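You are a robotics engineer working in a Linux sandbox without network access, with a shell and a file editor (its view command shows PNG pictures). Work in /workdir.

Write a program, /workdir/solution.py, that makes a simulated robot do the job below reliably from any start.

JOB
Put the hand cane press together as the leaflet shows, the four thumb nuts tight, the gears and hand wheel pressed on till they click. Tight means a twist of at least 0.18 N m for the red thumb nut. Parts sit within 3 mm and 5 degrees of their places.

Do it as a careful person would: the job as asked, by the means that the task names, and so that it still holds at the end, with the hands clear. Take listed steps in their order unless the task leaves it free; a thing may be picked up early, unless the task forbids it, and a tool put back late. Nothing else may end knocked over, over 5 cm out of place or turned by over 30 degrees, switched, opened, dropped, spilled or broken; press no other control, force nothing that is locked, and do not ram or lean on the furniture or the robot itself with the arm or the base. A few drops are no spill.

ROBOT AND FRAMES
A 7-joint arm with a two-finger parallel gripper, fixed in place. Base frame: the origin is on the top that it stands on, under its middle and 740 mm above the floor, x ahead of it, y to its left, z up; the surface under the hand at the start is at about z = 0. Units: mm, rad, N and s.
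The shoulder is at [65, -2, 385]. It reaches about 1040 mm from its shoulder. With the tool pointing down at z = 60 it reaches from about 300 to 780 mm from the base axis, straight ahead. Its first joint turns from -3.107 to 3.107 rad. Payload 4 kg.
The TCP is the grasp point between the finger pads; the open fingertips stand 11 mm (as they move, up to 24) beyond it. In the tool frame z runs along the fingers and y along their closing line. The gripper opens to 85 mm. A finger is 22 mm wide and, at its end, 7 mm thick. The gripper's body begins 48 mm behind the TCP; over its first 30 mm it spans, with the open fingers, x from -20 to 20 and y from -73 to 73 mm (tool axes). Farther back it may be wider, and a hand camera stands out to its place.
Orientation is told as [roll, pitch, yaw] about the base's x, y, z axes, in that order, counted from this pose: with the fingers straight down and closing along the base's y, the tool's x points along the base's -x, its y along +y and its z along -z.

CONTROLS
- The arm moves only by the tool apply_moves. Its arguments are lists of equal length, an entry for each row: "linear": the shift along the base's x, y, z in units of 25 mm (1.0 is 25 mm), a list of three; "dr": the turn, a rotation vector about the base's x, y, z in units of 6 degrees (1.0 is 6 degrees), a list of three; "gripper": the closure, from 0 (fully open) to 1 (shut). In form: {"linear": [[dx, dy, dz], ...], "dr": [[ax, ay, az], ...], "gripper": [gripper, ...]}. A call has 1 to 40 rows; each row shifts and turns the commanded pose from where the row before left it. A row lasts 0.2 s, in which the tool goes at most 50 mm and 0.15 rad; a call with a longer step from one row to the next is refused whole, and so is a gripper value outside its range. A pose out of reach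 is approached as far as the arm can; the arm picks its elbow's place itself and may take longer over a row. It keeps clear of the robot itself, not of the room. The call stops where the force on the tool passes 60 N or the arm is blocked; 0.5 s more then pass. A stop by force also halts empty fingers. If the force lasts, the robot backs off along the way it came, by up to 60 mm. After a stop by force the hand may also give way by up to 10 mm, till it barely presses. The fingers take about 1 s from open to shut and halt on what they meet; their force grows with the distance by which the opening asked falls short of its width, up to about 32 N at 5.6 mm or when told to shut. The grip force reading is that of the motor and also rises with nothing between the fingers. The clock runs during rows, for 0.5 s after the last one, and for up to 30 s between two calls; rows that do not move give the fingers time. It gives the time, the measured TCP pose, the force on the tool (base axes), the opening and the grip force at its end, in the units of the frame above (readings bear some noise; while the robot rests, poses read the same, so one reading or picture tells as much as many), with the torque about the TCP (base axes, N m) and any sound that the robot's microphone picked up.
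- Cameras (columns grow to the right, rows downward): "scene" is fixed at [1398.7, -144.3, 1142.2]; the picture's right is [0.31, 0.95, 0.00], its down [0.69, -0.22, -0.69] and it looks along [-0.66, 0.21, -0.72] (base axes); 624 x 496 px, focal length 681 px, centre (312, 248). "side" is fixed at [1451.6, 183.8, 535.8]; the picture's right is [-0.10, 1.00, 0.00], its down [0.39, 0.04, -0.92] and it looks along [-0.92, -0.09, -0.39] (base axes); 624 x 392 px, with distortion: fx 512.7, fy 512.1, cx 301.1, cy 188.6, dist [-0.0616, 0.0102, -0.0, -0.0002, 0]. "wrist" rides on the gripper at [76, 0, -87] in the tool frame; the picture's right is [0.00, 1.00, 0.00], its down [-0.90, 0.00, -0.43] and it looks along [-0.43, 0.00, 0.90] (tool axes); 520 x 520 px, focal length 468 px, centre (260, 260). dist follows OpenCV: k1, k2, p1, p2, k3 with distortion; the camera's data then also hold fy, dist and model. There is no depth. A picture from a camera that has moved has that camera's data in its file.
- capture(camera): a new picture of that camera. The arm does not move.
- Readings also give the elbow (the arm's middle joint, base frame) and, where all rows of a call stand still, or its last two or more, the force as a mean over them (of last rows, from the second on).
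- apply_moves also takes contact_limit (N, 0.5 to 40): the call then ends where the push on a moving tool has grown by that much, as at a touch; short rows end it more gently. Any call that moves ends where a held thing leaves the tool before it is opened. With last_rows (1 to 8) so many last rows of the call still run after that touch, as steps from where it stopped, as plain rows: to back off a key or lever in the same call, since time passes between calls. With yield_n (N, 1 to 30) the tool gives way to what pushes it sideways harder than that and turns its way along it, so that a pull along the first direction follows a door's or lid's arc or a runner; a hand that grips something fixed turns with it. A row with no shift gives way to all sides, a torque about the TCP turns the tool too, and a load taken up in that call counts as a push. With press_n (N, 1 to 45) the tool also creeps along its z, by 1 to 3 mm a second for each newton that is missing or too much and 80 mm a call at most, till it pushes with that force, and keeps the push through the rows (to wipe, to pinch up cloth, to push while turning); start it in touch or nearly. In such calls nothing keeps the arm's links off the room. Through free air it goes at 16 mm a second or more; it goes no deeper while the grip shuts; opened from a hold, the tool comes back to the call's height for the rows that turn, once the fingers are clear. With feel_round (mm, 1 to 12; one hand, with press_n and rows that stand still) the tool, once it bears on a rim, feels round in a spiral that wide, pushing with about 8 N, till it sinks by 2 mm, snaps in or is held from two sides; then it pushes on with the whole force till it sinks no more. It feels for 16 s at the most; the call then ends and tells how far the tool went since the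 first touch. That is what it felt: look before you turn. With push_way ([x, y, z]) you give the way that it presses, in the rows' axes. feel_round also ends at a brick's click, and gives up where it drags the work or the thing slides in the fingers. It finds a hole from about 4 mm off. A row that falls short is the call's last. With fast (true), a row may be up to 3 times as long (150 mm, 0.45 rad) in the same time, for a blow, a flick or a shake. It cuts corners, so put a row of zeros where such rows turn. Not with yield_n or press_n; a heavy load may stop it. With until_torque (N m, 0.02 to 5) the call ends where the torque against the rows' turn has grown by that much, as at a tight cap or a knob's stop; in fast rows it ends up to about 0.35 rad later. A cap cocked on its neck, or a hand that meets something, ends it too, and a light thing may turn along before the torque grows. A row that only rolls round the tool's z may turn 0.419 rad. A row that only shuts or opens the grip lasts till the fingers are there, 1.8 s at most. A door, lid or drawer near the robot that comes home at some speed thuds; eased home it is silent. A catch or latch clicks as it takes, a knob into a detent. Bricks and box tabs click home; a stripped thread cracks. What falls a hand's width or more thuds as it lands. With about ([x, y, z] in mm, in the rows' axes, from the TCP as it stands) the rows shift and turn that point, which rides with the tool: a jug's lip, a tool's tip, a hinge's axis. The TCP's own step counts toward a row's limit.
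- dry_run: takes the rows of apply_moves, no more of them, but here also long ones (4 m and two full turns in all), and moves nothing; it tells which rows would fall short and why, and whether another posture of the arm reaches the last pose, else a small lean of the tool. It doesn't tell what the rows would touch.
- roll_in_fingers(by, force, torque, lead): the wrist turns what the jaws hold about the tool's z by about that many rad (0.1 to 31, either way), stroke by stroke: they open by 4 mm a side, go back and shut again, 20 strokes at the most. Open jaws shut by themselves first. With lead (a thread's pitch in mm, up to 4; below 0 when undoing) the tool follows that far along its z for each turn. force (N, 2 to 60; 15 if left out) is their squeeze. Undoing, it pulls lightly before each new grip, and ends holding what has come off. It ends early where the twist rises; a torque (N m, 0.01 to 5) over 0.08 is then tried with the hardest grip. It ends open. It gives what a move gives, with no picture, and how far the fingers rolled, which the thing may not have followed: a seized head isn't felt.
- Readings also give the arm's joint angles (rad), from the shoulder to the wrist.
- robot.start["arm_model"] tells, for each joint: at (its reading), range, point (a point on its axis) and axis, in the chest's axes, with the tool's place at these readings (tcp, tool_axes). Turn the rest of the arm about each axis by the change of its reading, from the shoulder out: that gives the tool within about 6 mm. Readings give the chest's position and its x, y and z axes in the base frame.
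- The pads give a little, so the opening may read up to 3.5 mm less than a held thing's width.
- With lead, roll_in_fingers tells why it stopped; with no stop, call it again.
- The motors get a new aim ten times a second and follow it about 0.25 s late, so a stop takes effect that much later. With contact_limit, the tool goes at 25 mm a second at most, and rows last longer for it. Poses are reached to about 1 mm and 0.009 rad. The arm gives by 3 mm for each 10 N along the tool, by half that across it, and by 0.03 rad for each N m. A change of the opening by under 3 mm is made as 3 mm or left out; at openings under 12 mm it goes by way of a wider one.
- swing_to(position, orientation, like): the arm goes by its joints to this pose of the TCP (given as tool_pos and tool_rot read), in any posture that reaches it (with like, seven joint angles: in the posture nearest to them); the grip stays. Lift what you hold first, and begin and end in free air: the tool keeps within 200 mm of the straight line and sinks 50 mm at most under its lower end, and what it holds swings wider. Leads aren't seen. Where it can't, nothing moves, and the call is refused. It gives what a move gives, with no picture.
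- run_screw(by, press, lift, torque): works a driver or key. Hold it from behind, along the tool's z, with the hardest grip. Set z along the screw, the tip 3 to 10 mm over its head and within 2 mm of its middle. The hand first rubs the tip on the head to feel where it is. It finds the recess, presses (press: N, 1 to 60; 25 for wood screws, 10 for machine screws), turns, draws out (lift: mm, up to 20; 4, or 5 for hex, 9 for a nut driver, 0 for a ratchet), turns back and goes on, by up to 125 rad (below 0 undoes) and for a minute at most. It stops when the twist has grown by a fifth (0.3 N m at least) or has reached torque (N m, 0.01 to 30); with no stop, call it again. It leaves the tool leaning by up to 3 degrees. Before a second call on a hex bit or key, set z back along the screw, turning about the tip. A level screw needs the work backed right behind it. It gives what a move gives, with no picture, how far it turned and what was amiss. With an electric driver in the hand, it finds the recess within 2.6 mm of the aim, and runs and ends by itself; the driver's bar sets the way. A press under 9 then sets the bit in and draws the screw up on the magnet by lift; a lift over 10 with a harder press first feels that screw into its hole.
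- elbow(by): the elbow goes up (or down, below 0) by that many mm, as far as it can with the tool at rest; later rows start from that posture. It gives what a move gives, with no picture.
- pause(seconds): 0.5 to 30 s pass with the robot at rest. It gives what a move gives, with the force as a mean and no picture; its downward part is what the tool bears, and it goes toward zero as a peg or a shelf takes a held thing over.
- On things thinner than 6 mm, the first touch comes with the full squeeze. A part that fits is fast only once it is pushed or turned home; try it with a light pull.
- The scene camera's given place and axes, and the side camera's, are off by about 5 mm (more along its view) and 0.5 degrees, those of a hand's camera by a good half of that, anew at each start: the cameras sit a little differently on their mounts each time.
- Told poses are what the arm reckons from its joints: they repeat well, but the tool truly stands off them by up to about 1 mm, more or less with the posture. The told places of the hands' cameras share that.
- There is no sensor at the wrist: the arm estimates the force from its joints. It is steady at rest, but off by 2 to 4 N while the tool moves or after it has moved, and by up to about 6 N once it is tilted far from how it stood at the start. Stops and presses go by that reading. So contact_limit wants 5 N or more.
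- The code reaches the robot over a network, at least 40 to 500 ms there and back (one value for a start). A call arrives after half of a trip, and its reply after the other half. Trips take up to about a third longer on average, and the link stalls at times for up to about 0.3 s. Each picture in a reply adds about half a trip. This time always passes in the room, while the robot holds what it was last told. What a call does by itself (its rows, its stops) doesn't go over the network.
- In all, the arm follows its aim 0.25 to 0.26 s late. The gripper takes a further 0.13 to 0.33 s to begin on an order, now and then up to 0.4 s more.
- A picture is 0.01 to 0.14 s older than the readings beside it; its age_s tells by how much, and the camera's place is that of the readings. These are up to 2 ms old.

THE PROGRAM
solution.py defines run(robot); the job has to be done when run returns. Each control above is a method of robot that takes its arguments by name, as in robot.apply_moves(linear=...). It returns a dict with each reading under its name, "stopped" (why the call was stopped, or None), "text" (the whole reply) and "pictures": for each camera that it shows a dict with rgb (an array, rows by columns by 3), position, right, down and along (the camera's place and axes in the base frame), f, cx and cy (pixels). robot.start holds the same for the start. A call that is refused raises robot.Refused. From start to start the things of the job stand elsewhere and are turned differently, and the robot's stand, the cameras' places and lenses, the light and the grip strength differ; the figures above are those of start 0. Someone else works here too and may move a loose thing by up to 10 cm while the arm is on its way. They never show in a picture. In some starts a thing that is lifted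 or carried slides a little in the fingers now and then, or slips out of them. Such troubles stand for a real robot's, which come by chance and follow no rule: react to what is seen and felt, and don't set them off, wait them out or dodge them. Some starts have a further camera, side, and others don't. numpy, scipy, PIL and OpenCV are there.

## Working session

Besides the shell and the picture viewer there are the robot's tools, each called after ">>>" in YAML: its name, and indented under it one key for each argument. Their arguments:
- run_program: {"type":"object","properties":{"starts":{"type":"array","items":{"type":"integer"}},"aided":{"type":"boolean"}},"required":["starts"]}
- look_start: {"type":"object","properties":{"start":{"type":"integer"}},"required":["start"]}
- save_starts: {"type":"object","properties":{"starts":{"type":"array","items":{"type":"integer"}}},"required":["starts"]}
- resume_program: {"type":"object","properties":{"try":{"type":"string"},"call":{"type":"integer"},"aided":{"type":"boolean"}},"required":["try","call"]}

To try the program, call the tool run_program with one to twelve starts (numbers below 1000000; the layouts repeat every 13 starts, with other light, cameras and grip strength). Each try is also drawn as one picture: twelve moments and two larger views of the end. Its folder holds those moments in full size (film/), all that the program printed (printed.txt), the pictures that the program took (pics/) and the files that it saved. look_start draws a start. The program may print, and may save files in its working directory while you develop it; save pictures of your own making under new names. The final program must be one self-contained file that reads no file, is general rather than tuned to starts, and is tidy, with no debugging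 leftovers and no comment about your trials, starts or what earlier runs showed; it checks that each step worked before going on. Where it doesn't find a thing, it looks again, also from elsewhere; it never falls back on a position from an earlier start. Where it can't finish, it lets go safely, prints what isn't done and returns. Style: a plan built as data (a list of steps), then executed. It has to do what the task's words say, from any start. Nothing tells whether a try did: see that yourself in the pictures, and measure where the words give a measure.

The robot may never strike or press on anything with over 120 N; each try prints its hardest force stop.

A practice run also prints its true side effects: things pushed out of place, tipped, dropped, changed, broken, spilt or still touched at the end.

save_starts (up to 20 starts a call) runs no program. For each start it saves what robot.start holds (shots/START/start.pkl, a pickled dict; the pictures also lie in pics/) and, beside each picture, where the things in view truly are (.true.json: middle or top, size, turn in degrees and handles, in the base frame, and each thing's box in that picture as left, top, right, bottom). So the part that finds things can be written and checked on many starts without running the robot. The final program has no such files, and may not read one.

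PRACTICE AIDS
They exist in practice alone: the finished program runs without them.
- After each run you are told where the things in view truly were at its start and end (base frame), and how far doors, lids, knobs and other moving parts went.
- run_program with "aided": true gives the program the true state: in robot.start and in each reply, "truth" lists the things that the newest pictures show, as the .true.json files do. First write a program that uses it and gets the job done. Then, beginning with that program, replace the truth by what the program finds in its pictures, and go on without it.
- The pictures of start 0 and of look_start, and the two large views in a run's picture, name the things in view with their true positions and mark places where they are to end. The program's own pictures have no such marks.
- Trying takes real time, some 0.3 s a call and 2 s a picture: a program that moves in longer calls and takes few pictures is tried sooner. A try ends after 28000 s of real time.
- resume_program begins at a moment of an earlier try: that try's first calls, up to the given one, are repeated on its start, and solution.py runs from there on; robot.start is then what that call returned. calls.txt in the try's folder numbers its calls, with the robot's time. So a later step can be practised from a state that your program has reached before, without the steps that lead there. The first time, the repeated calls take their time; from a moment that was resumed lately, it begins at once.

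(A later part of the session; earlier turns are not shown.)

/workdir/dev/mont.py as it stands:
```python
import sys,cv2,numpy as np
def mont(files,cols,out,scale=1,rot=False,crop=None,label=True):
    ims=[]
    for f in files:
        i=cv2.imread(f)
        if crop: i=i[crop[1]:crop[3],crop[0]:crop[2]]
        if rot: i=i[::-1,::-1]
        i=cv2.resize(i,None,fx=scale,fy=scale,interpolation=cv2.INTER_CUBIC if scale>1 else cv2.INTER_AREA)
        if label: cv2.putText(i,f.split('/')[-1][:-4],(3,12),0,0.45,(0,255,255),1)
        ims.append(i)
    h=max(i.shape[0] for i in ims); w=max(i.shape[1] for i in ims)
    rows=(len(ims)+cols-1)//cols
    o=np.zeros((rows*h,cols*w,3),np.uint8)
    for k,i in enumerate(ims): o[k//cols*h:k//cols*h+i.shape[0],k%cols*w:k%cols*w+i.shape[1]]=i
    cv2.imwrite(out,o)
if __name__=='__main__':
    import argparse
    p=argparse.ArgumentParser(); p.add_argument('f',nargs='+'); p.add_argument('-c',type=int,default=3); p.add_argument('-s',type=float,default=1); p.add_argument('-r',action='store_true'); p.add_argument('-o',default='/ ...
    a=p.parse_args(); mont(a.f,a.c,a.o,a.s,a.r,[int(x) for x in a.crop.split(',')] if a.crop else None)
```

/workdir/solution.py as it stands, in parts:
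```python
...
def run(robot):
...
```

View /workdir/v/a.png

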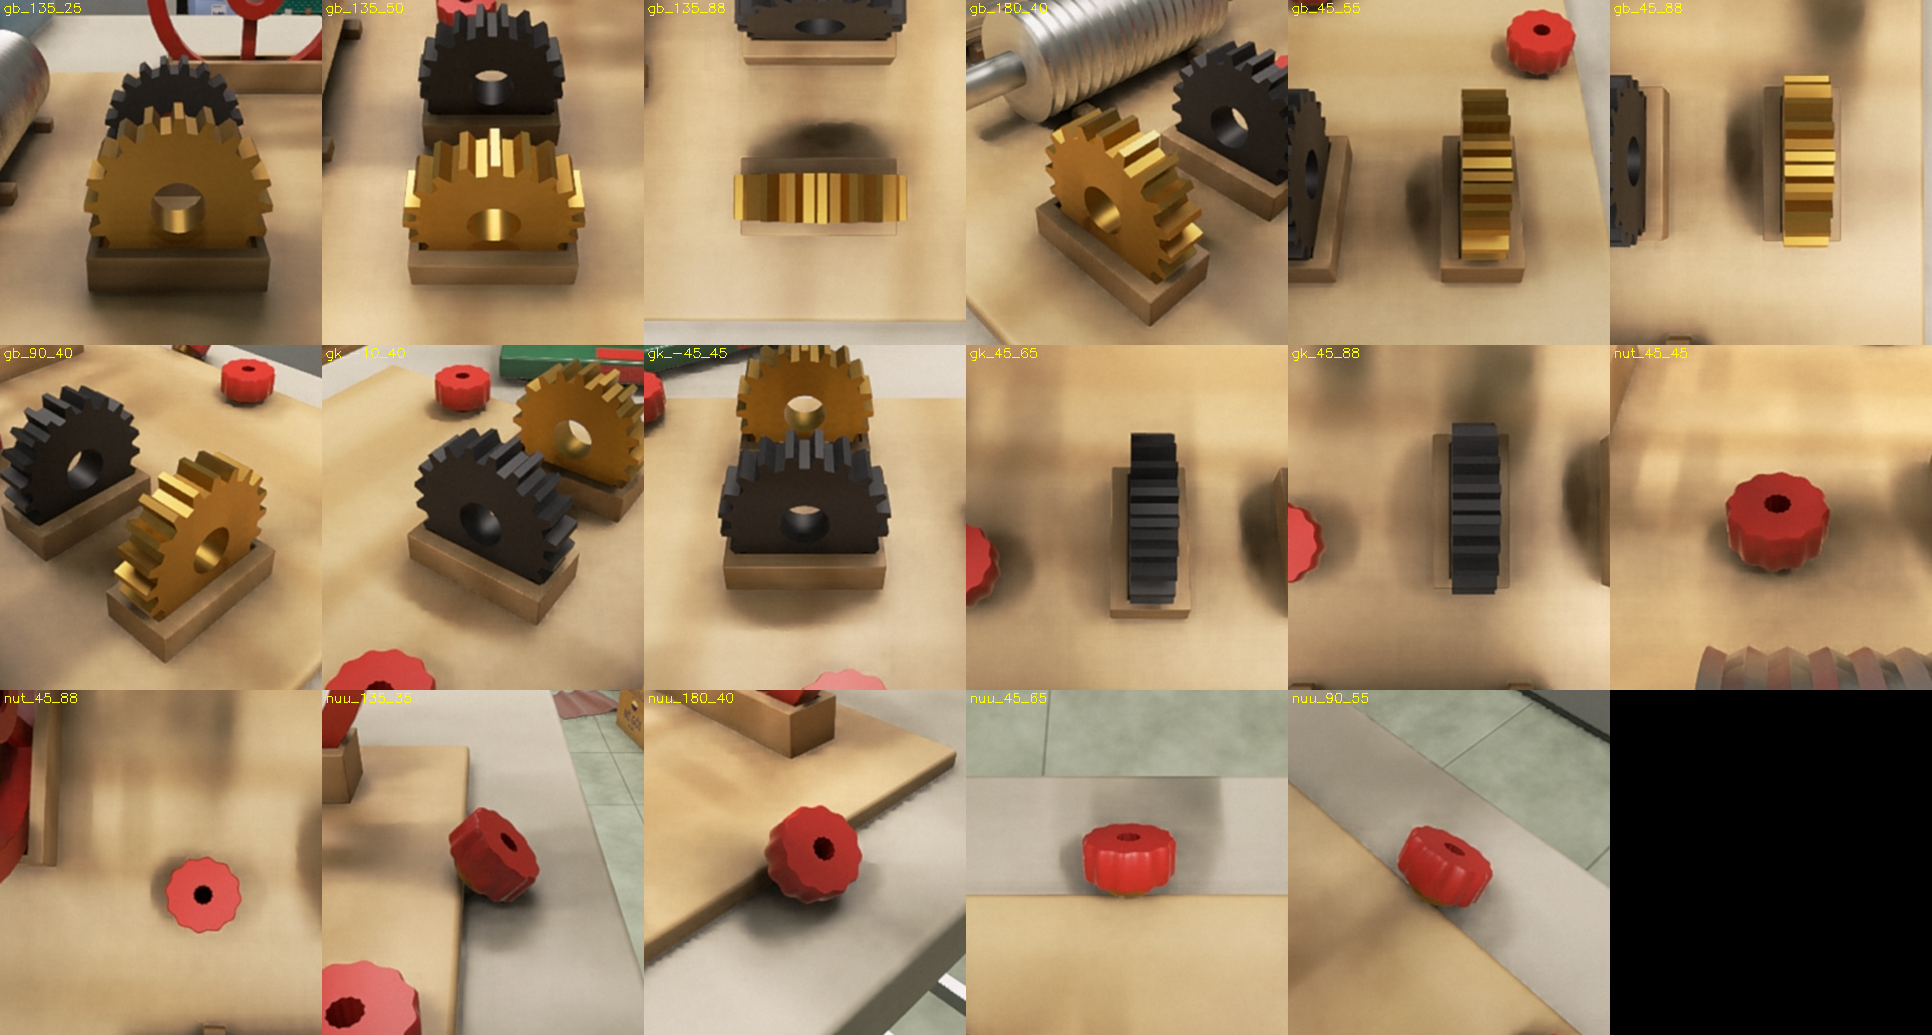

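View /workdir/v/b.png

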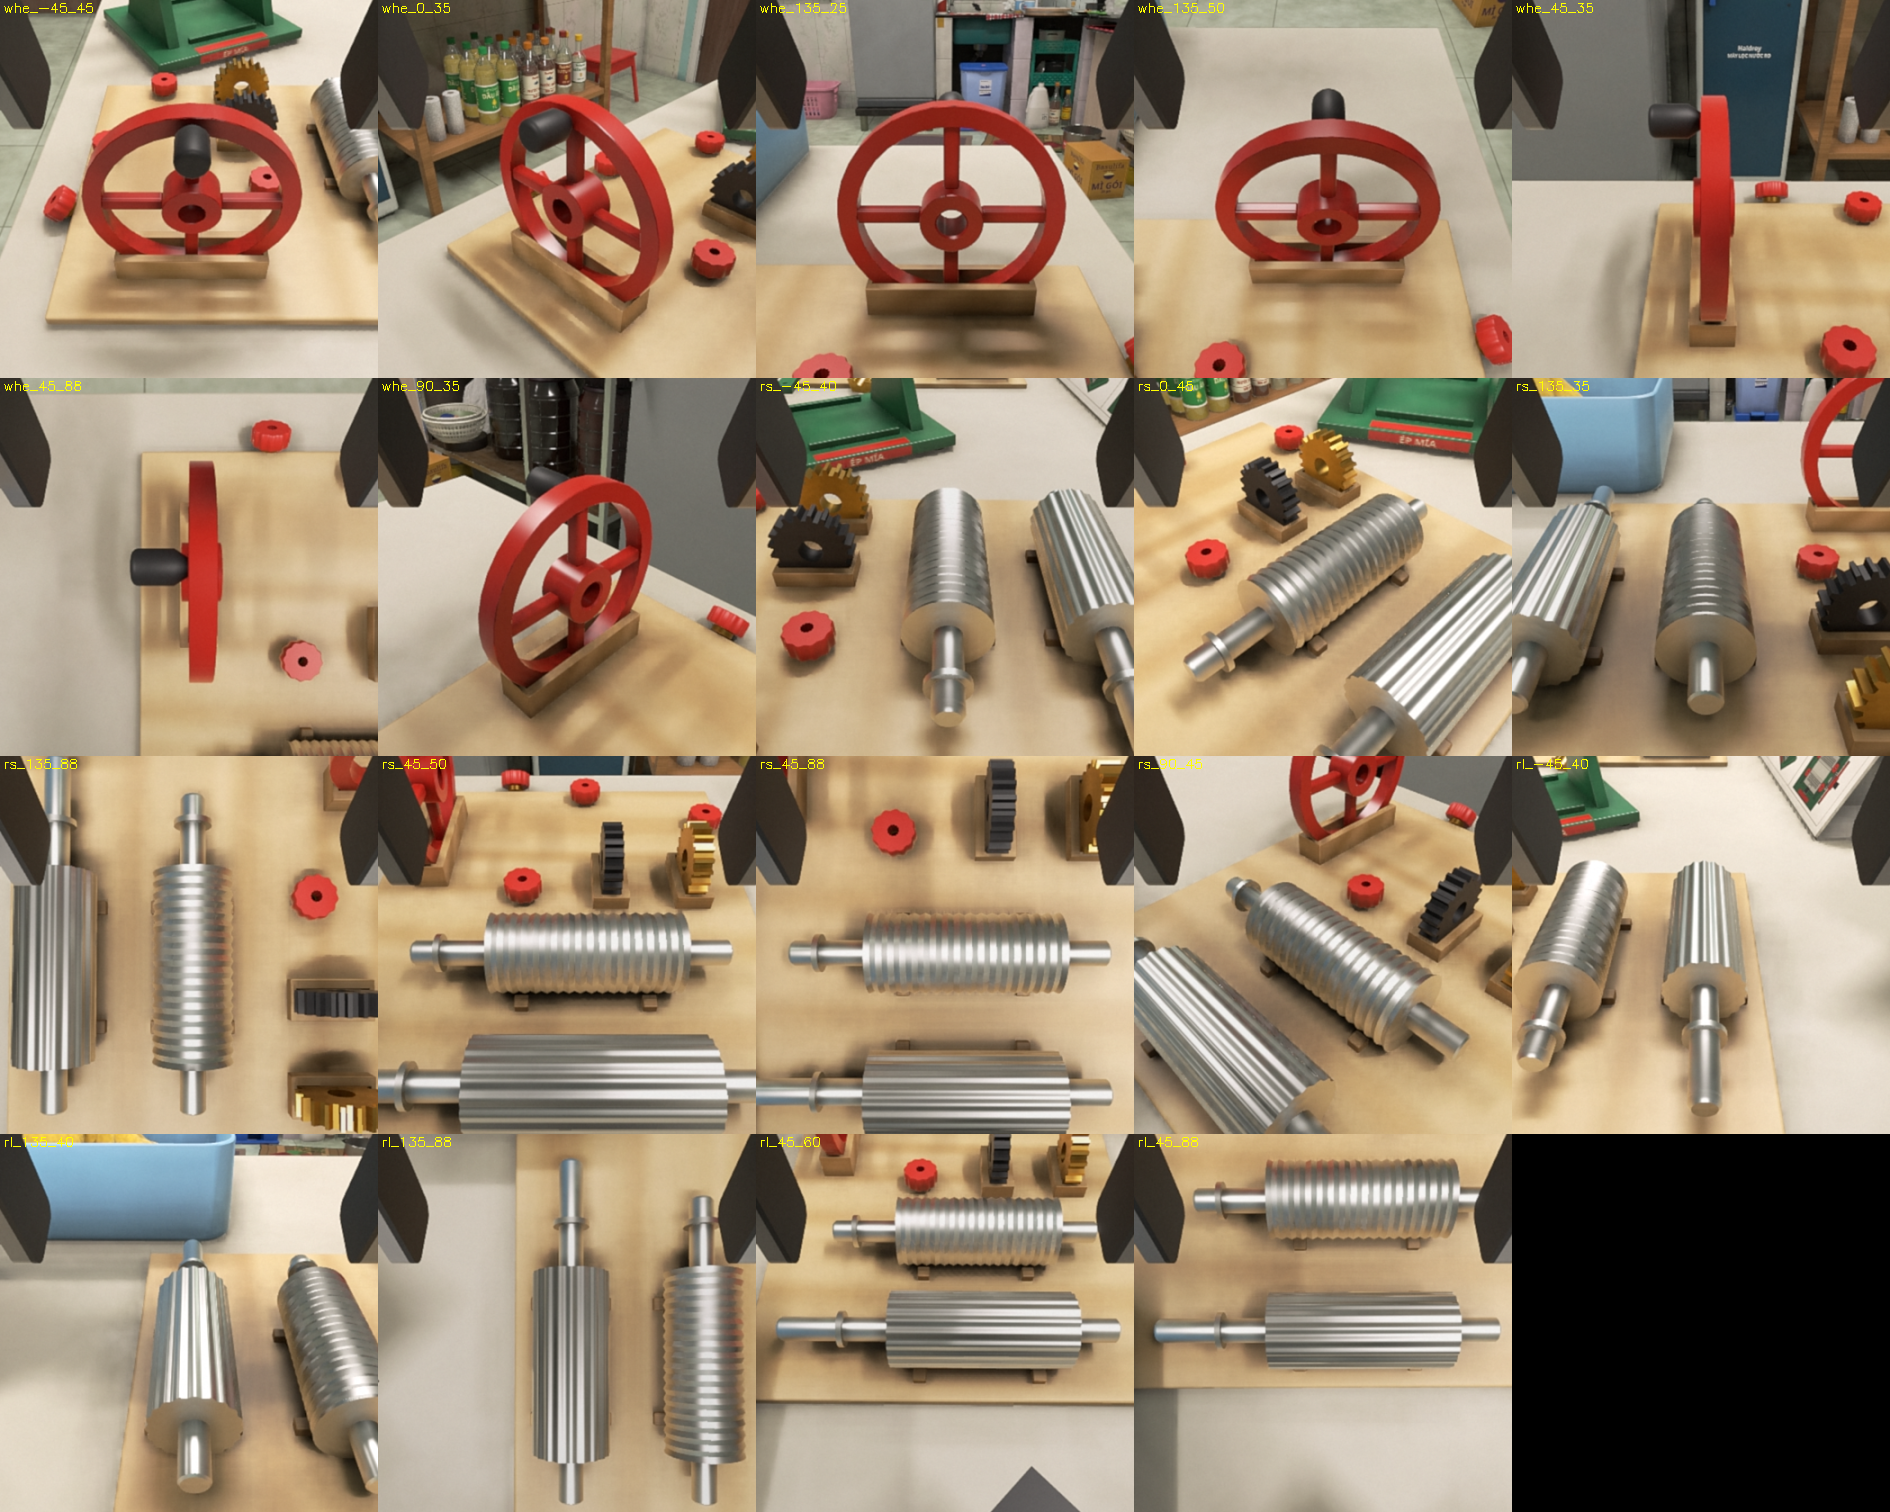

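```bash
cd /workdir
mkdir -p src; cat > src/a_geom.py <<'EOF'
import itertools
import math

import cv2
import numpy as np
from scipy.spatial.transform import Rotation

# ------------------------------------------------------------------ geometry
# Poses are 4x4 matrices, lengths are mm, angles are rad.

X, Y, Z = np.eye(3)
RAD = math.pi / 180
norm = np.linalg.norm


def unit(v):
    return np.asarray(v, float) / norm(v)


def pose(place=(0, 0, 0), turn=None):
    T = np.eye(4)
    T[:3, 3] = place
    if turn is not None:
        T[:3, :3] = turn
    return T


def shift(x=0.0, y=0.0, z=0.0):
    return pose((x, y, z))


def spin(axis, angle=1.0):
    return pose(turn=Rotation.from_rotvec(np.asarray(axis, float) * angle).as_matrix())


def inverse(T):
    return pose(-T[:3, :3].T @ T[:3, 3], T[:3, :3].T)


def carry(T, points):
    return np.asarray(points, float) @ T[:3, :3].T + T[:3, 3]


def turn_between(A, B):
    """The rotation vector, in base axes, that turns pose A as pose B."""
    return Rotation.from_matrix(B[:3, :3] @ A[:3, :3].T).as_rotvec()


def nudge(T, step):
    """T shifted by step[:3] and turned about its origin by step[3:], both in its own axes."""
    return T @ shift(*step[:3]) @ spin(step[3:6])


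def offset(A, B):
    """The step that nudges A onto B."""
    D = inverse(A) @ B
    return np.r_[D[:3, 3], Rotation.from_matrix(D[:3, :3]).as_rotvec()]


def blend(A, B, share):
    return pose(A[:3, 3] + share * (B[:3, 3] - A[:3, 3]), (spin(turn_between(A, B), share) @ A)[:3, :3])


def arc(u, v, radius, first, last, count):
    angles = np.linspace(first, last, count)
    return [(u + radius * math.cos(a), v + radius * math.sin(a)) for a in angles]


def circle(radius, u=0.0, v=0.0, count=24):
    return arc(u, v, radius, 0, 2 * math.pi, count + 1)[:-1]


def oblong(u0, u1, v0, v1):
    return [(u0, v0), (u1, v0), (u1, v1), (u0, v1)]


class Prism:
    """An outline, perhaps with holes, drawn out along the x, y or z axis."""

    def __init__(self, axis, low, high, outline, holes=(), drawn=True):
        self.order = {"x": [1, 2, 0], "y": [2, 0, 1], "z": [0, 1, 2]}[axis]
        self.low, self.high = min(low, high), max(low, high)
        self.drawn = drawn
        self.loops = []
        for k, loop in enumerate([outline, *holes]):
            loop = np.array(loop, float)
            ahead = np.roll(loop, -1, 0)
            leftward = np.sum(loop[:, 0] * ahead[:, 1] - loop[:, 1] * ahead[:, 0]) > 0
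            self.loops.append(loop if leftward == (k == 0) else loop[::-1])
        self.a = np.vstack(self.loops)
        self.d = np.vstack([np.roll(loop, -1, 0) - loop for loop in self.loops])
        self.least = np.r_[self.a.min(0), self.low]
        self.most = np.r_[self.a.max(0), self.high]

    def edges(self):
        """Rows of (one end, other end, normal of one face, normal of the other face)."""
        rows = []
        for loop in self.loops:
            along = np.roll(loop, -1, 0) - loop
            out = np.c_[along[:, 1], -along[:, 0], np.zeros(len(loop))] / norm(along, axis=1)[:, None]
            for k, corner in enumerate(loop):
                for w, cap in ((self.low, -Z), (self.high, Z)):
                    rows.append([np.r_[corner, w], np.r_[corner + along[k], w], out[k], cap])
                rows.append([np.r_[corner, self.low], np.r_[corner, self.high], out[k], out[k - 1]])
        return np.array(rows)[:, :, np.argsort(self.order)]

    def covers(self, flat):
        u, v = flat[:, :1] - self.a[:, 0], flat[:, 1:2] - self.a[:, 1]
        spans = (v < 0) != (v < self.d[:, 1])
        left = (u * self.d[:, 1] - v * self.d[:, 0]) * self.d[:, 1] < 0
        return (spans & left).sum(1) % 2 == 1

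    def blocks(self, points, eye):
        """Which lines from the points to the eye pass through the prism."""
        start = points[:, self.order]
        way = eye[self.order] - start + 1e-9
        t0, t1 = (self.least - start) / way, (self.most - start) / way
        enter = np.maximum(np.minimum(t0, t1).max(1), 0)
        leave = np.minimum(np.maximum(t0, t1).min(1), 1)
        hit = enter < leave
        k = np.flatnonzero(hit)
        if len(k) and len(self.a) > 4:
            p = start[k, :2] + way[k, :2] * (enter[k, None] + 1e-7)
            e = way[k, :2] * (leave[k] - enter[k])[:, None]
            u, v = self.a[:, 0] - p[:, :1], self.a[:, 1] - p[:, 1:]
            det = e[:, :1] * self.d[:, 1] - e[:, 1:] * self.d[:, 0] + 1e-12
            s = (u * self.d[:, 1] - v * self.d[:, 0]) / det
            t = (u * e[:, 1:] - v * e[:, :1]) / det
            hit[k] = ((s > 0) & (s < 1) & (t >= 0) & (t < 1)).any(1) | self.covers(p)
        return hit

    def distance(self, points, cap):
        """How far the nearest point is from the prism (below 0 inside), or cap if that is less."""
        p = points[:, self.order]
        p = p[((p > self.least - cap) & (p < self.most + cap)).all(1)]
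        if not len(p):
            return cap
        r = p[:, None, :2] - self.a
        t = np.clip((r * self.d).sum(2) / (self.d ** 2).sum(1), 0, 1)
        side = norm(r - t[..., None] * self.d, axis=2).min(1) * np.where(self.covers(p), -1, 1)
        end = np.maximum(self.low - p[:, 2], p[:, 2] - self.high)
        far = np.hypot(np.maximum(side, 0), np.maximum(end, 0)) + np.minimum(np.maximum(side, end), 0)
        return min(cap, far.min())


def box(x0, x1, y0, y1, z0, z1, drawn=True):
    return Prism("z", z0, z1, oblong(x0, x1, y0, y1), drawn=drawn)


def rod(axis, low, high, radius, u=0.0, v=0.0, bore=0.0, count=24, drawn=True):
    holes = [circle(bore, u, v)] if bore else []
    return Prism(axis, low, high, circle(radius, u, v, count), holes, drawn)


class Shape:
    """A solid made of prisms, with points strung along its edges."""

    def __init__(self, prisms, spacing=2.0):
        self.prisms = prisms
        self.edges = np.vstack([p.edges() for p in prisms if p.drawn])
        length = norm(self.edges[:, 1] - self.edges[:, 0], axis=1)
        counts = np.maximum(1, np.round(length / spacing)).astype(int)
        self.index = np.repeat(np.arange(len(counts)), counts)
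        self.share = np.concatenate([(np.arange(n) + 0.5) / n for n in counts])[:, None]
        ends = self.edges[self.index]
        self.points = ends[:, 0] + self.share * (ends[:, 1] - ends[:, 0])
        self.tangents = (ends[:, 1] - ends[:, 0]) / length[self.index, None]
        self.faces = ends[:, 2:]
        self.sharp = (ends[:, 2] * ends[:, 3]).sum(1) < 0.85
        self.lifted = self.points + 0.15 * self.faces.sum(1)
        self.corners = np.unique(np.vstack([p.edges()[:, 0] for p in prisms]).round(2), axis=0)
        self.middle = (self.corners.min(0) + self.corners.max(0)) / 2
        self.radius = norm(self.corners - self.middle, axis=1).max()

    def blocks(self, points, eye):
        hit = np.zeros(len(points), bool)
        for prism in self.prisms:
            hit |= prism.blocks(points, eye)
        return hit

    def seen_from(self, eye):
        """The edge points that show from a place in the shape's own axes, and which are on its outline."""
        facing = ((eye - self.points)[:, None] * self.faces).sum(2) > 0
        outline = facing[:, 0] != facing[:, 1]
        k = np.flatnonzero(outline | (self.sharp & facing[:, 0]))
        k = k[~self.blocks(self.lifted[k], eye)]
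        return k, outline[k]

    def distance(self, points, cap):
        points = points[norm(points - self.middle, axis=1) < self.radius + cap]
        return min([p.distance(points, cap) for p in self.prisms]) if len(points) else cap
EOF
cat > dev/measure.py <<'EOF'
import sys,glob,pickle
sys.path.insert(0,'/workdir/src')
from a_geom import *
class V:
    def __init__(s,f):
        d=pickle.load(open(f,'rb')); p=d['pic']; s.name=f.split('/')[-1][:-4]; s.o=d['o']
        R=np.c_[p['right'],p['down'],p['along']]; U,_,W=np.linalg.svd(R)
        s.T=pose(p['position'],U@W); s.f=p['f']; s.c=np.array([p['cx']-.5,p['cy']-.5]); s.rgb=p['rgb']
        s.img=cv2.GaussianBlur(np.sqrt(p['rgb'].astype(np.float32)+6)*16,(0,0),0.7)
        s.mask=np.ones((520,520),bool); s.mask[320:,:125]=0; s.mask[320:,400:]=0
        s.d=np.zeros(6)
    def proj(s,P,T):
        q=carry(inverse(T),P); return q[:,:2]/q[:,2:]*s.f+s.c
def peaks(img,uv,n,L):
    t=np.c_[-n[:,1],n[:,0]]; ss=np.arange(-L-1,L+1.01,0.5)
    prof=0
    for w in(-1.5,0,1.5):
        m=(uv[:,None]+n[:,None]*ss[None,:,None]+t[:,None]*w).astype(np.float32)
        prof=prof+cv2.remap(img,m[...,0],m[...,1],cv2.INTER_LINEAR,borderMode=cv2.BORDER_REPLICATE)/3
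    g=norm(prof[:,2:]-prof[:,:-2],axis=2); s=ss[2:-2]
    c=g[:,1:-1]; pk=(c>=g[:,:-2])&(c>g[:,2:])
    sub=0.25*(g[:,2:]-g[:,:-2])/np.maximum(2*c-g[:,2:]-g[:,:-2],1e-6)
    return s+np.where(pk,sub,0),np.where(pk,c,0)
def bundle(items,views,cal,stages=(14,8,5,3,2,2),freecal=True,vs=0.6):
    """items: dict(build,par,T,views,sig)"""
    for L in stages:
        idx=6 ; 
        for v in views.values(): v.i=idx; idx+=6
        for it in items: it['i']=idx; idx+=6+len(it['par'])
        H=np.zeros((idx,idx)); rows=[]
        for it in items:
            sh=it['build'](**it['par']); it['sh']=sh; dP=[]
            for k in it['par']:
                e=it['build'](**{**it['par'],k:it['par'][k]+0.01}).edges[sh.index]
                dP.append((e[:,0]+sh.share*(e[:,1]-e[:,0])-sh.points)/0.01)
            for name in it['views']:
                if name not in views: continue
                v=views[name]; C=nudge(nudge(v.T,cal),v.d); eye=carry(inverse(it['T']),C[:3,3])
                k,ol=sh.seen_from(eye); W=carry(it['T'],sh.points[k]); ok=np.ones(len(k),bool)
                for o in items:
                    if o is not it and 'sh' in o: I=inverse(o['T']); ok&=~o['sh'].blocks(carry(I,W),carry(I,C[:3,3]))
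                uv=v.proj(W,C); ok&=(uv>8).all(1)&(uv<511).all(1); ok[ok]=v.mask[uv[ok,1].astype(int),uv[ok,0].astype(int)]
                k=k[ok];uv=uv[ok];W=W[ok]
                if len(k)<5: continue
                t=v.proj(carry(it['T'],sh.points[k]+0.1*sh.tangents[k]),C)-uv; t/=norm(t,axis=1)[:,None]; n=np.c_[-t[:,1],t[:,0]]
                s,g=peaks(v.img,uv,n,L)
                J=np.zeros((len(k),idx)); E=np.eye(6)*np.r_[[.01]*3,[1e-4]*3]
                for j in range(6):
                    J[:,v.i+j]=((v.proj(W,nudge(C,E[j]))-uv)*n).sum(1)/E[j,j]; J[:,j]=J[:,v.i+j]*freecal
                    J[:,it['i']+j]=((v.proj(carry(nudge(it['T'],E[j]),sh.points[k]),C)-uv)*n).sum(1)/E[j,j]
                for j,d in enumerate(dP): J[:,it['i']+6+j]=((v.proj(carry(it['T'],sh.points[k]+0.01*d[k]),C)-uv)*n).sum(1)/0.01
                rows.append((J,s,g))
        J,s,g=[np.vstack(x) for x in zip(*rows)]; g=g/(g+12)*(g>2.5)
        pw=np.zeros(idx); p0=np.zeros(idx); pw[:6]=1/np.r_[[3]*3,[.006]*3]**2; p0[:6]=-cal
        for v in views.values(): pw[v.i:v.i+6]=1/np.r_[[vs]*3,[.001]*3]**2; p0[v.i:v.i+6]=-v.d
        for it in items:
            it.setdefault('T0',it['T']); pw[it['i']:it['i']+6]=1/np.array(it.get('sig',[5,5,.3,.003,.003,.05]))**2; p0[it['i']:it['i']+6]=offset(it['T'],it['T0'])
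            pw[it['i']+6:it['i']+6+len(it['par'])]=1/(0.15*L)**2 if L<9 else 100
        x=np.zeros(idx)
        for sg in np.geomspace(L/2,max(L/5,0.6),10):
            d=J@x; w=g*np.exp(-(s-d[:,None])**2/2/sg**2); tot=w.sum(1); tgt=(w*s).sum(1)/(tot+1e-9); wt=tot/(tot+0.15)/sg**2*0.3
            x=np.linalg.solve(J.T@(J*wt[:,None])+np.diag(pw),J.T@(wt*tgt)+pw*p0)
        cal=cal+x[:6]
        for v in views.values(): v.d=v.d+x[v.i:v.i+6]
        for it in items:
            it['T']=nudge(it['T'],x[it['i']:it['i']+6])
            for j,k in enumerate(it['par']): it['par'][k]+=x[it['i']+6+j]
    print('inl',(tot>0.15).mean().round(2),'rms',np.sqrt(np.average((tgt-d)**2,weights=wt)).round(2),'cal',cal.round(4))
    for it in items: print(it['build'].__name__,it['T'][:3,3].round(1),np.degrees(Rotation.from_matrix(it['T'][:3,:3]).as_euler('xyz')).round(1),{k:round(float(v),2) for k,v in it['par'].items()})
    return cal
def show(pairs,views,cal,out,size=460,cols=4):
    ims=[]
    for it,name in pairs:
        v=views[name]; C=nudge(nudge(v.T,cal),v.d); sh=it['build'](**it['par']); k,_=sh.seen_from(carry(inverse(it['T']),C[:3,3]))
        uv=v.proj(carry(it['T'],sh.points[k]),C); q=np.clip(uv,0,519); c=(q.min(0)+q.max(0))/2; r=(q.max(0)-q.min(0)).max()/2+10; sc=size/2/r
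        M=np.array([[-sc,0,size/2+sc*c[0]],[0,-sc,size/2+sc*c[1]]]); im=cv2.warpAffine(v.rgb[:,:,::-1],M,(size,size),flags=cv2.INTER_CUBIC)
        im=(255*(im/255.)**0.7).astype(np.uint8)
        for p in uv@M[:,:2].T+M[:,2]: cv2.circle(im,(int(round(p[0])),int(round(p[1]))),1,(255,255,0),-1)
        ims.append(im)
    while len(ims)%cols: ims.append(ims[0]*0)
    cv2.imwrite(out,np.vstack([np.hstack(ims[i:i+cols]) for i in range(0,len(ims),cols)]))
def at(x,y,z,yaw): return shift(x,y,z)@spin(Z,yaw*RAD)
EOF
cat > dev/m1.py <<'EOF'
from measure import *
views={v.name:v for v in map(V,sorted(glob.glob('/workdir/runs/005_start10/*.pkl')))}
def frame(bh,xi,xo,yi,yo,wy,wt,wz,top,sx,sy,sr,st,rx,r0,r1,rz,lx,l0,l1):
    P=[box(-95,95,-85,85,0,bh),box(-lx,lx,-l1,-l0,bh,bh+.1)]
    for s in(1,-1):
        P+=[Prism('x',s*xi,s*xo,[(-wy,bh),(wy,bh),(wt,wz),(-wt,wz)]),box(-rx,rx,s*r0,s*r1,bh,rz)]
        for t in(1,-1): P+=[box(s*xi,s*xo,t*yi,t*yo,wz,top),rod('z',top,st,sr,s*sx,t*sy)]
    return Shape(P,3)
F=dict(build=frame,par=dict(bh=12,xi=61,xo=75,yi=15,yo=38,wy=55,wt=38,wz=58,top=165,sx=68,sy=27,sr=3,st=190,rx=45,r0=54,r1=58,rz=17,lx=45,l0=72,l1=84),T=at(410,-361,0,-169),views=[k for k in views if k[:3] in('fra','top')])
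def notch(hw,z0,z1,top,bot):
    o=[(-hw,z0)]
    if bot: w,d=bot; o+=[(-w*math.cos(a),z0+d*math.sin(a)) for a in np.linspace(0,math.pi,11)]
    o+=[(hw,z0),(hw,z1)]
    if top: w,d=top; o+=[(w*math.cos(a),z1-d*math.sin(a)) for a in np.linspace(0,math.pi,11)]
    return o+[(-hw,z1)]
def H(ox,ix,oy,iy,h,top,bot):
    return Shape([Prism('x',-ix,ix,notch(iy,0,h,top,bot))]+[Prism('x',s*ix,s*ox,notch(oy,0,h,top,bot)) for s in(1,-1)],1.5)
def bronze(ox,ix,oy,iy,h,w,d): return H(ox,ix,oy,iy,h,(w,d),None)
def white(ox,ix,oy,iy,h,w,d,w2,d2): return H(ox,ix,oy,iy,h,(w,d),(w2,d2))
def black(ox,ix,oy,iy,h,w,d): return H(ox,ix,oy,iy,h,None,(w,d))
def yoke(x,y,h,hy,r): return Shape([Prism('z',0,h,oblong(-x,x,-y,y),[circle(r,0,hy),circle(r,0,-hy)])])
def rr(a,b,r): return arc(a-r,b-r,r,0,math.pi/2,5)+arc(r-a,b-r,r,math.pi/2,math.pi,5)+arc(r-a,r-b,r,math.pi,1.5*math.pi,5)+arc(a-r,r-b,r,1.5*math.pi,2*math.pi,5)
def pan(a,b,r,t,h,hx,hy,h0,h1): return Shape([Prism('z',0,h,rr(a,b,r),[rr(a-t,b-t,3)]),box(-48,48,-48,48,0,2,drawn=False)]+[box(-hx,hx,s*b,s*hy,h0,h1) for s in(1,-1)],3)
def sieve(a,b,z0,z1,tx,t0,t1,tz,la,lb,pa,pb): return Shape([box(-a,a,-b,b,z0,z1),box(-la,la,-lb,lb,0,z0),box(-pa,pa,-pb,pb,z1,z1+.1)]+[box(-tx,tx,s*t0,s*t1,z1,tz) for s in(1,-1)],3)
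hp=dict(ox=11,ix=7.6,oy=19,iy=14.5)
B=dict(build=bronze,par=dict(hp,h=20,w=7,d=7),T=at(21,-444,8,-6),views=['bro_45_40','bro_90_88','bro_0_60','whi_90_88','whi_0_45'])
W=dict(build=white,par=dict(hp,h=46,w=7,d=7,w2=7,d2=6),T=at(59,-471,8,1),views=['whi_45_35','whi_90_88','whi_0_45','whi_135_35','bla_135_30','bro_45_40'])
K=dict(build=black,par=dict(hp,h=37,w=7,d=6),T=at(115,-470,8,0),views=['bla_135_30','bla_90_88','bla_180_30','yok_135_30'])
Yk=dict(build=yoke,par=dict(x=11,y=40,h=11,hy=27,r=4),T=at(168,-430,8,0),views=['yok_90_35','yok_135_30','yok_90_88'])
P=dict(build=pan,par=dict(a=51,b=52,r=5,t=2,h=24,hx=11,hy=68,h0=12,h1=23),T=at(-1,-276,8,-79),views=[k for k in views if k[:3]=='pan'])
S=dict(build=sieve,par=dict(a=51,b=52,z0=5,z1=7,tx=11,t0=44,t1=50,tz=21,la=48,lb=49,pa=42,pb=42),T=at(177,-270,8,0),views=[k for k in views if k[:3]=='sie'])
items=[F,B,W,K,Yk,P,S]
cal=bundle(items,views,np.zeros(6),stages=(16,12,8,6,5,4,3,3,2,2,2))
for v in views.values():
    if abs(v.d).max()>0: print(v.name,v.d[:3].round(1),end='; ')
show([(F,'fra_56_35'),(F,'fra_11_30'),(F,'top_101_88'),(F,'top_11_15'),(B,'bro_0_60'),(W,'whi_135_35'),(K,'bla_180_30'),(Yk,'yok_135_30'),(P,'pan_45_45'),(P,'pan_0_25'),(S,'sie_45_40'),(S,'sie_90_35')],views,cal,'/workdir/v/a.png')
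EOF
cd dev; time python3 m1.py
```

```text
inl 0.91 rms 0.37 cal [ 3.0597 -2.0719  1.1562 -0.0066  0.0046  0.0044]
frame [ 410.6 -360.6    1. ] [-0.000e+00 -1.000e-01 -1.687e+02] {'bh': 12.02, 'xi': 57.93, 'xo': 71.18, 'yi': 15.27, 'yo': 39.05, 'wy': 60.31, 'wt': 39.34, 'wz': 60.65, 'top': 165.98, 'sx': 64.39, 'sy': 26.57, 'sr': 2.37, 'st': 187.55, 'rx': 44.98, 'r0': 55.14, 'r1': 55.14, 'rz': 13.2, 'lx': 45.65, 'l0': 70.18, 'l1': 85.18}
bronze [  20.9 -444.5    7.5] [-0.1  0.  -5.9] {'ox': 10.85, 'ix': 7.72, 'oy': 18.9, 'iy': 14.29, 'h': 19.8, 'w': 7.67, 'd': 7.33}
white [  58.9 -471.4    8.3] [0.  0.1 1. ] {'ox': 10.94, 'ix': 7.74, 'oy': 18.86, 'iy': 14.46, 'h': 45.68, 'w': 7.41, 'd': 7.51, 'w2': 7.52, 'd2': 7.15}
black [ 114.7 -470.     7.9] [-0.   0.  -0.1] {'ox': 10.97, 'ix': 7.72, 'oy': 18.91, 'iy': 14.47, 'h': 36.98, 'w': 7.59, 'd': 7.16}
yoke [ 168.1 -429.9    8. ] [ 0.  -0.  -0.1] {'x': 10.9, 'y': 39.85, 'h': 10.48, 'hy': 27.03, 'r': 3.68}
pan [  -1.3 -275.9    8. ] [ -0.2  -0.1 -79.1] {'a': 50.12, 'b': 51.31, 'r': 3.1, 't': 1.21, 'h': 22.21, 'hx': 10.18, 'hy': 67.47, 'h0': 11.47, 'h1': 22.57}
sieve [ 176.8 -269.7    8.1] [-0.   0.1 -0.1] {'a': 50.8, 'b': 51.62, 'z0': 7.39, 'z1': 7.88, 'tx': 10.89, 't0': 44.28, 't1': 50.17, 'tz': 19.79, 'la': 46.92, 'lb': 47.83, 'pa': 42.2, 'pb': 40.15}
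bla_135_30 [ 0.5  0.1 -0.5]; bla_180_30 [0.2 0.2 0.4]; bla_90_88 [0.1 0.4 0.5]; bro_0_60 [ 0.3 -0.3 -0.2]; bro_45_40 [-0.3 -0.3 -0.5]; bro_90_88 [-0.8 -0.1 -0.2]; fra_101_88 [-1.4  0.   0.5]; fra_11_30 [ 0.6 -0.3 -0.4]; fra_11_88 [0.  1.  0.4]; fra_56_35 [-0.9 -0.9 -1.4]; pan_0_25 [0.2 0.4 0.3]; pan_45_45 [ 0.4 -0.1 -0.1]; pan_90_35 [ 0.2 -0.5 -0.4]; pan_90_75 [-0.2  0.2  0.2]; sie_45_40 [ 0.8 -0.   0.2]; sie_90_35 [ 0.  -0.6  0.3]; sie_90_75 [-0.5 -0.4 -0.5]; top_101_88 [0.  0.2 1.7]; top_11_15 [ 0.8 -0.9 -0.8]; top_56_40 [ 0.3 -0.5  0.2]; whi_0_45 [ 0.2  0.2 -0.2]; whi_135_35 [-0.2  0.7 -0.4]; whi_45_35 [-0.3  0.3 -0.1]; whi_90_88 [-0.   0.2  0.5]; yok_135_30 [-0.   0.4 -0.1]; yok_90_35 [ 0.1  0.  -0.2]; yok_90_88 [-0.   0.4  0.7]; 
real	0m9.599s
user	0m13.705s
sys	0m0.491s
```

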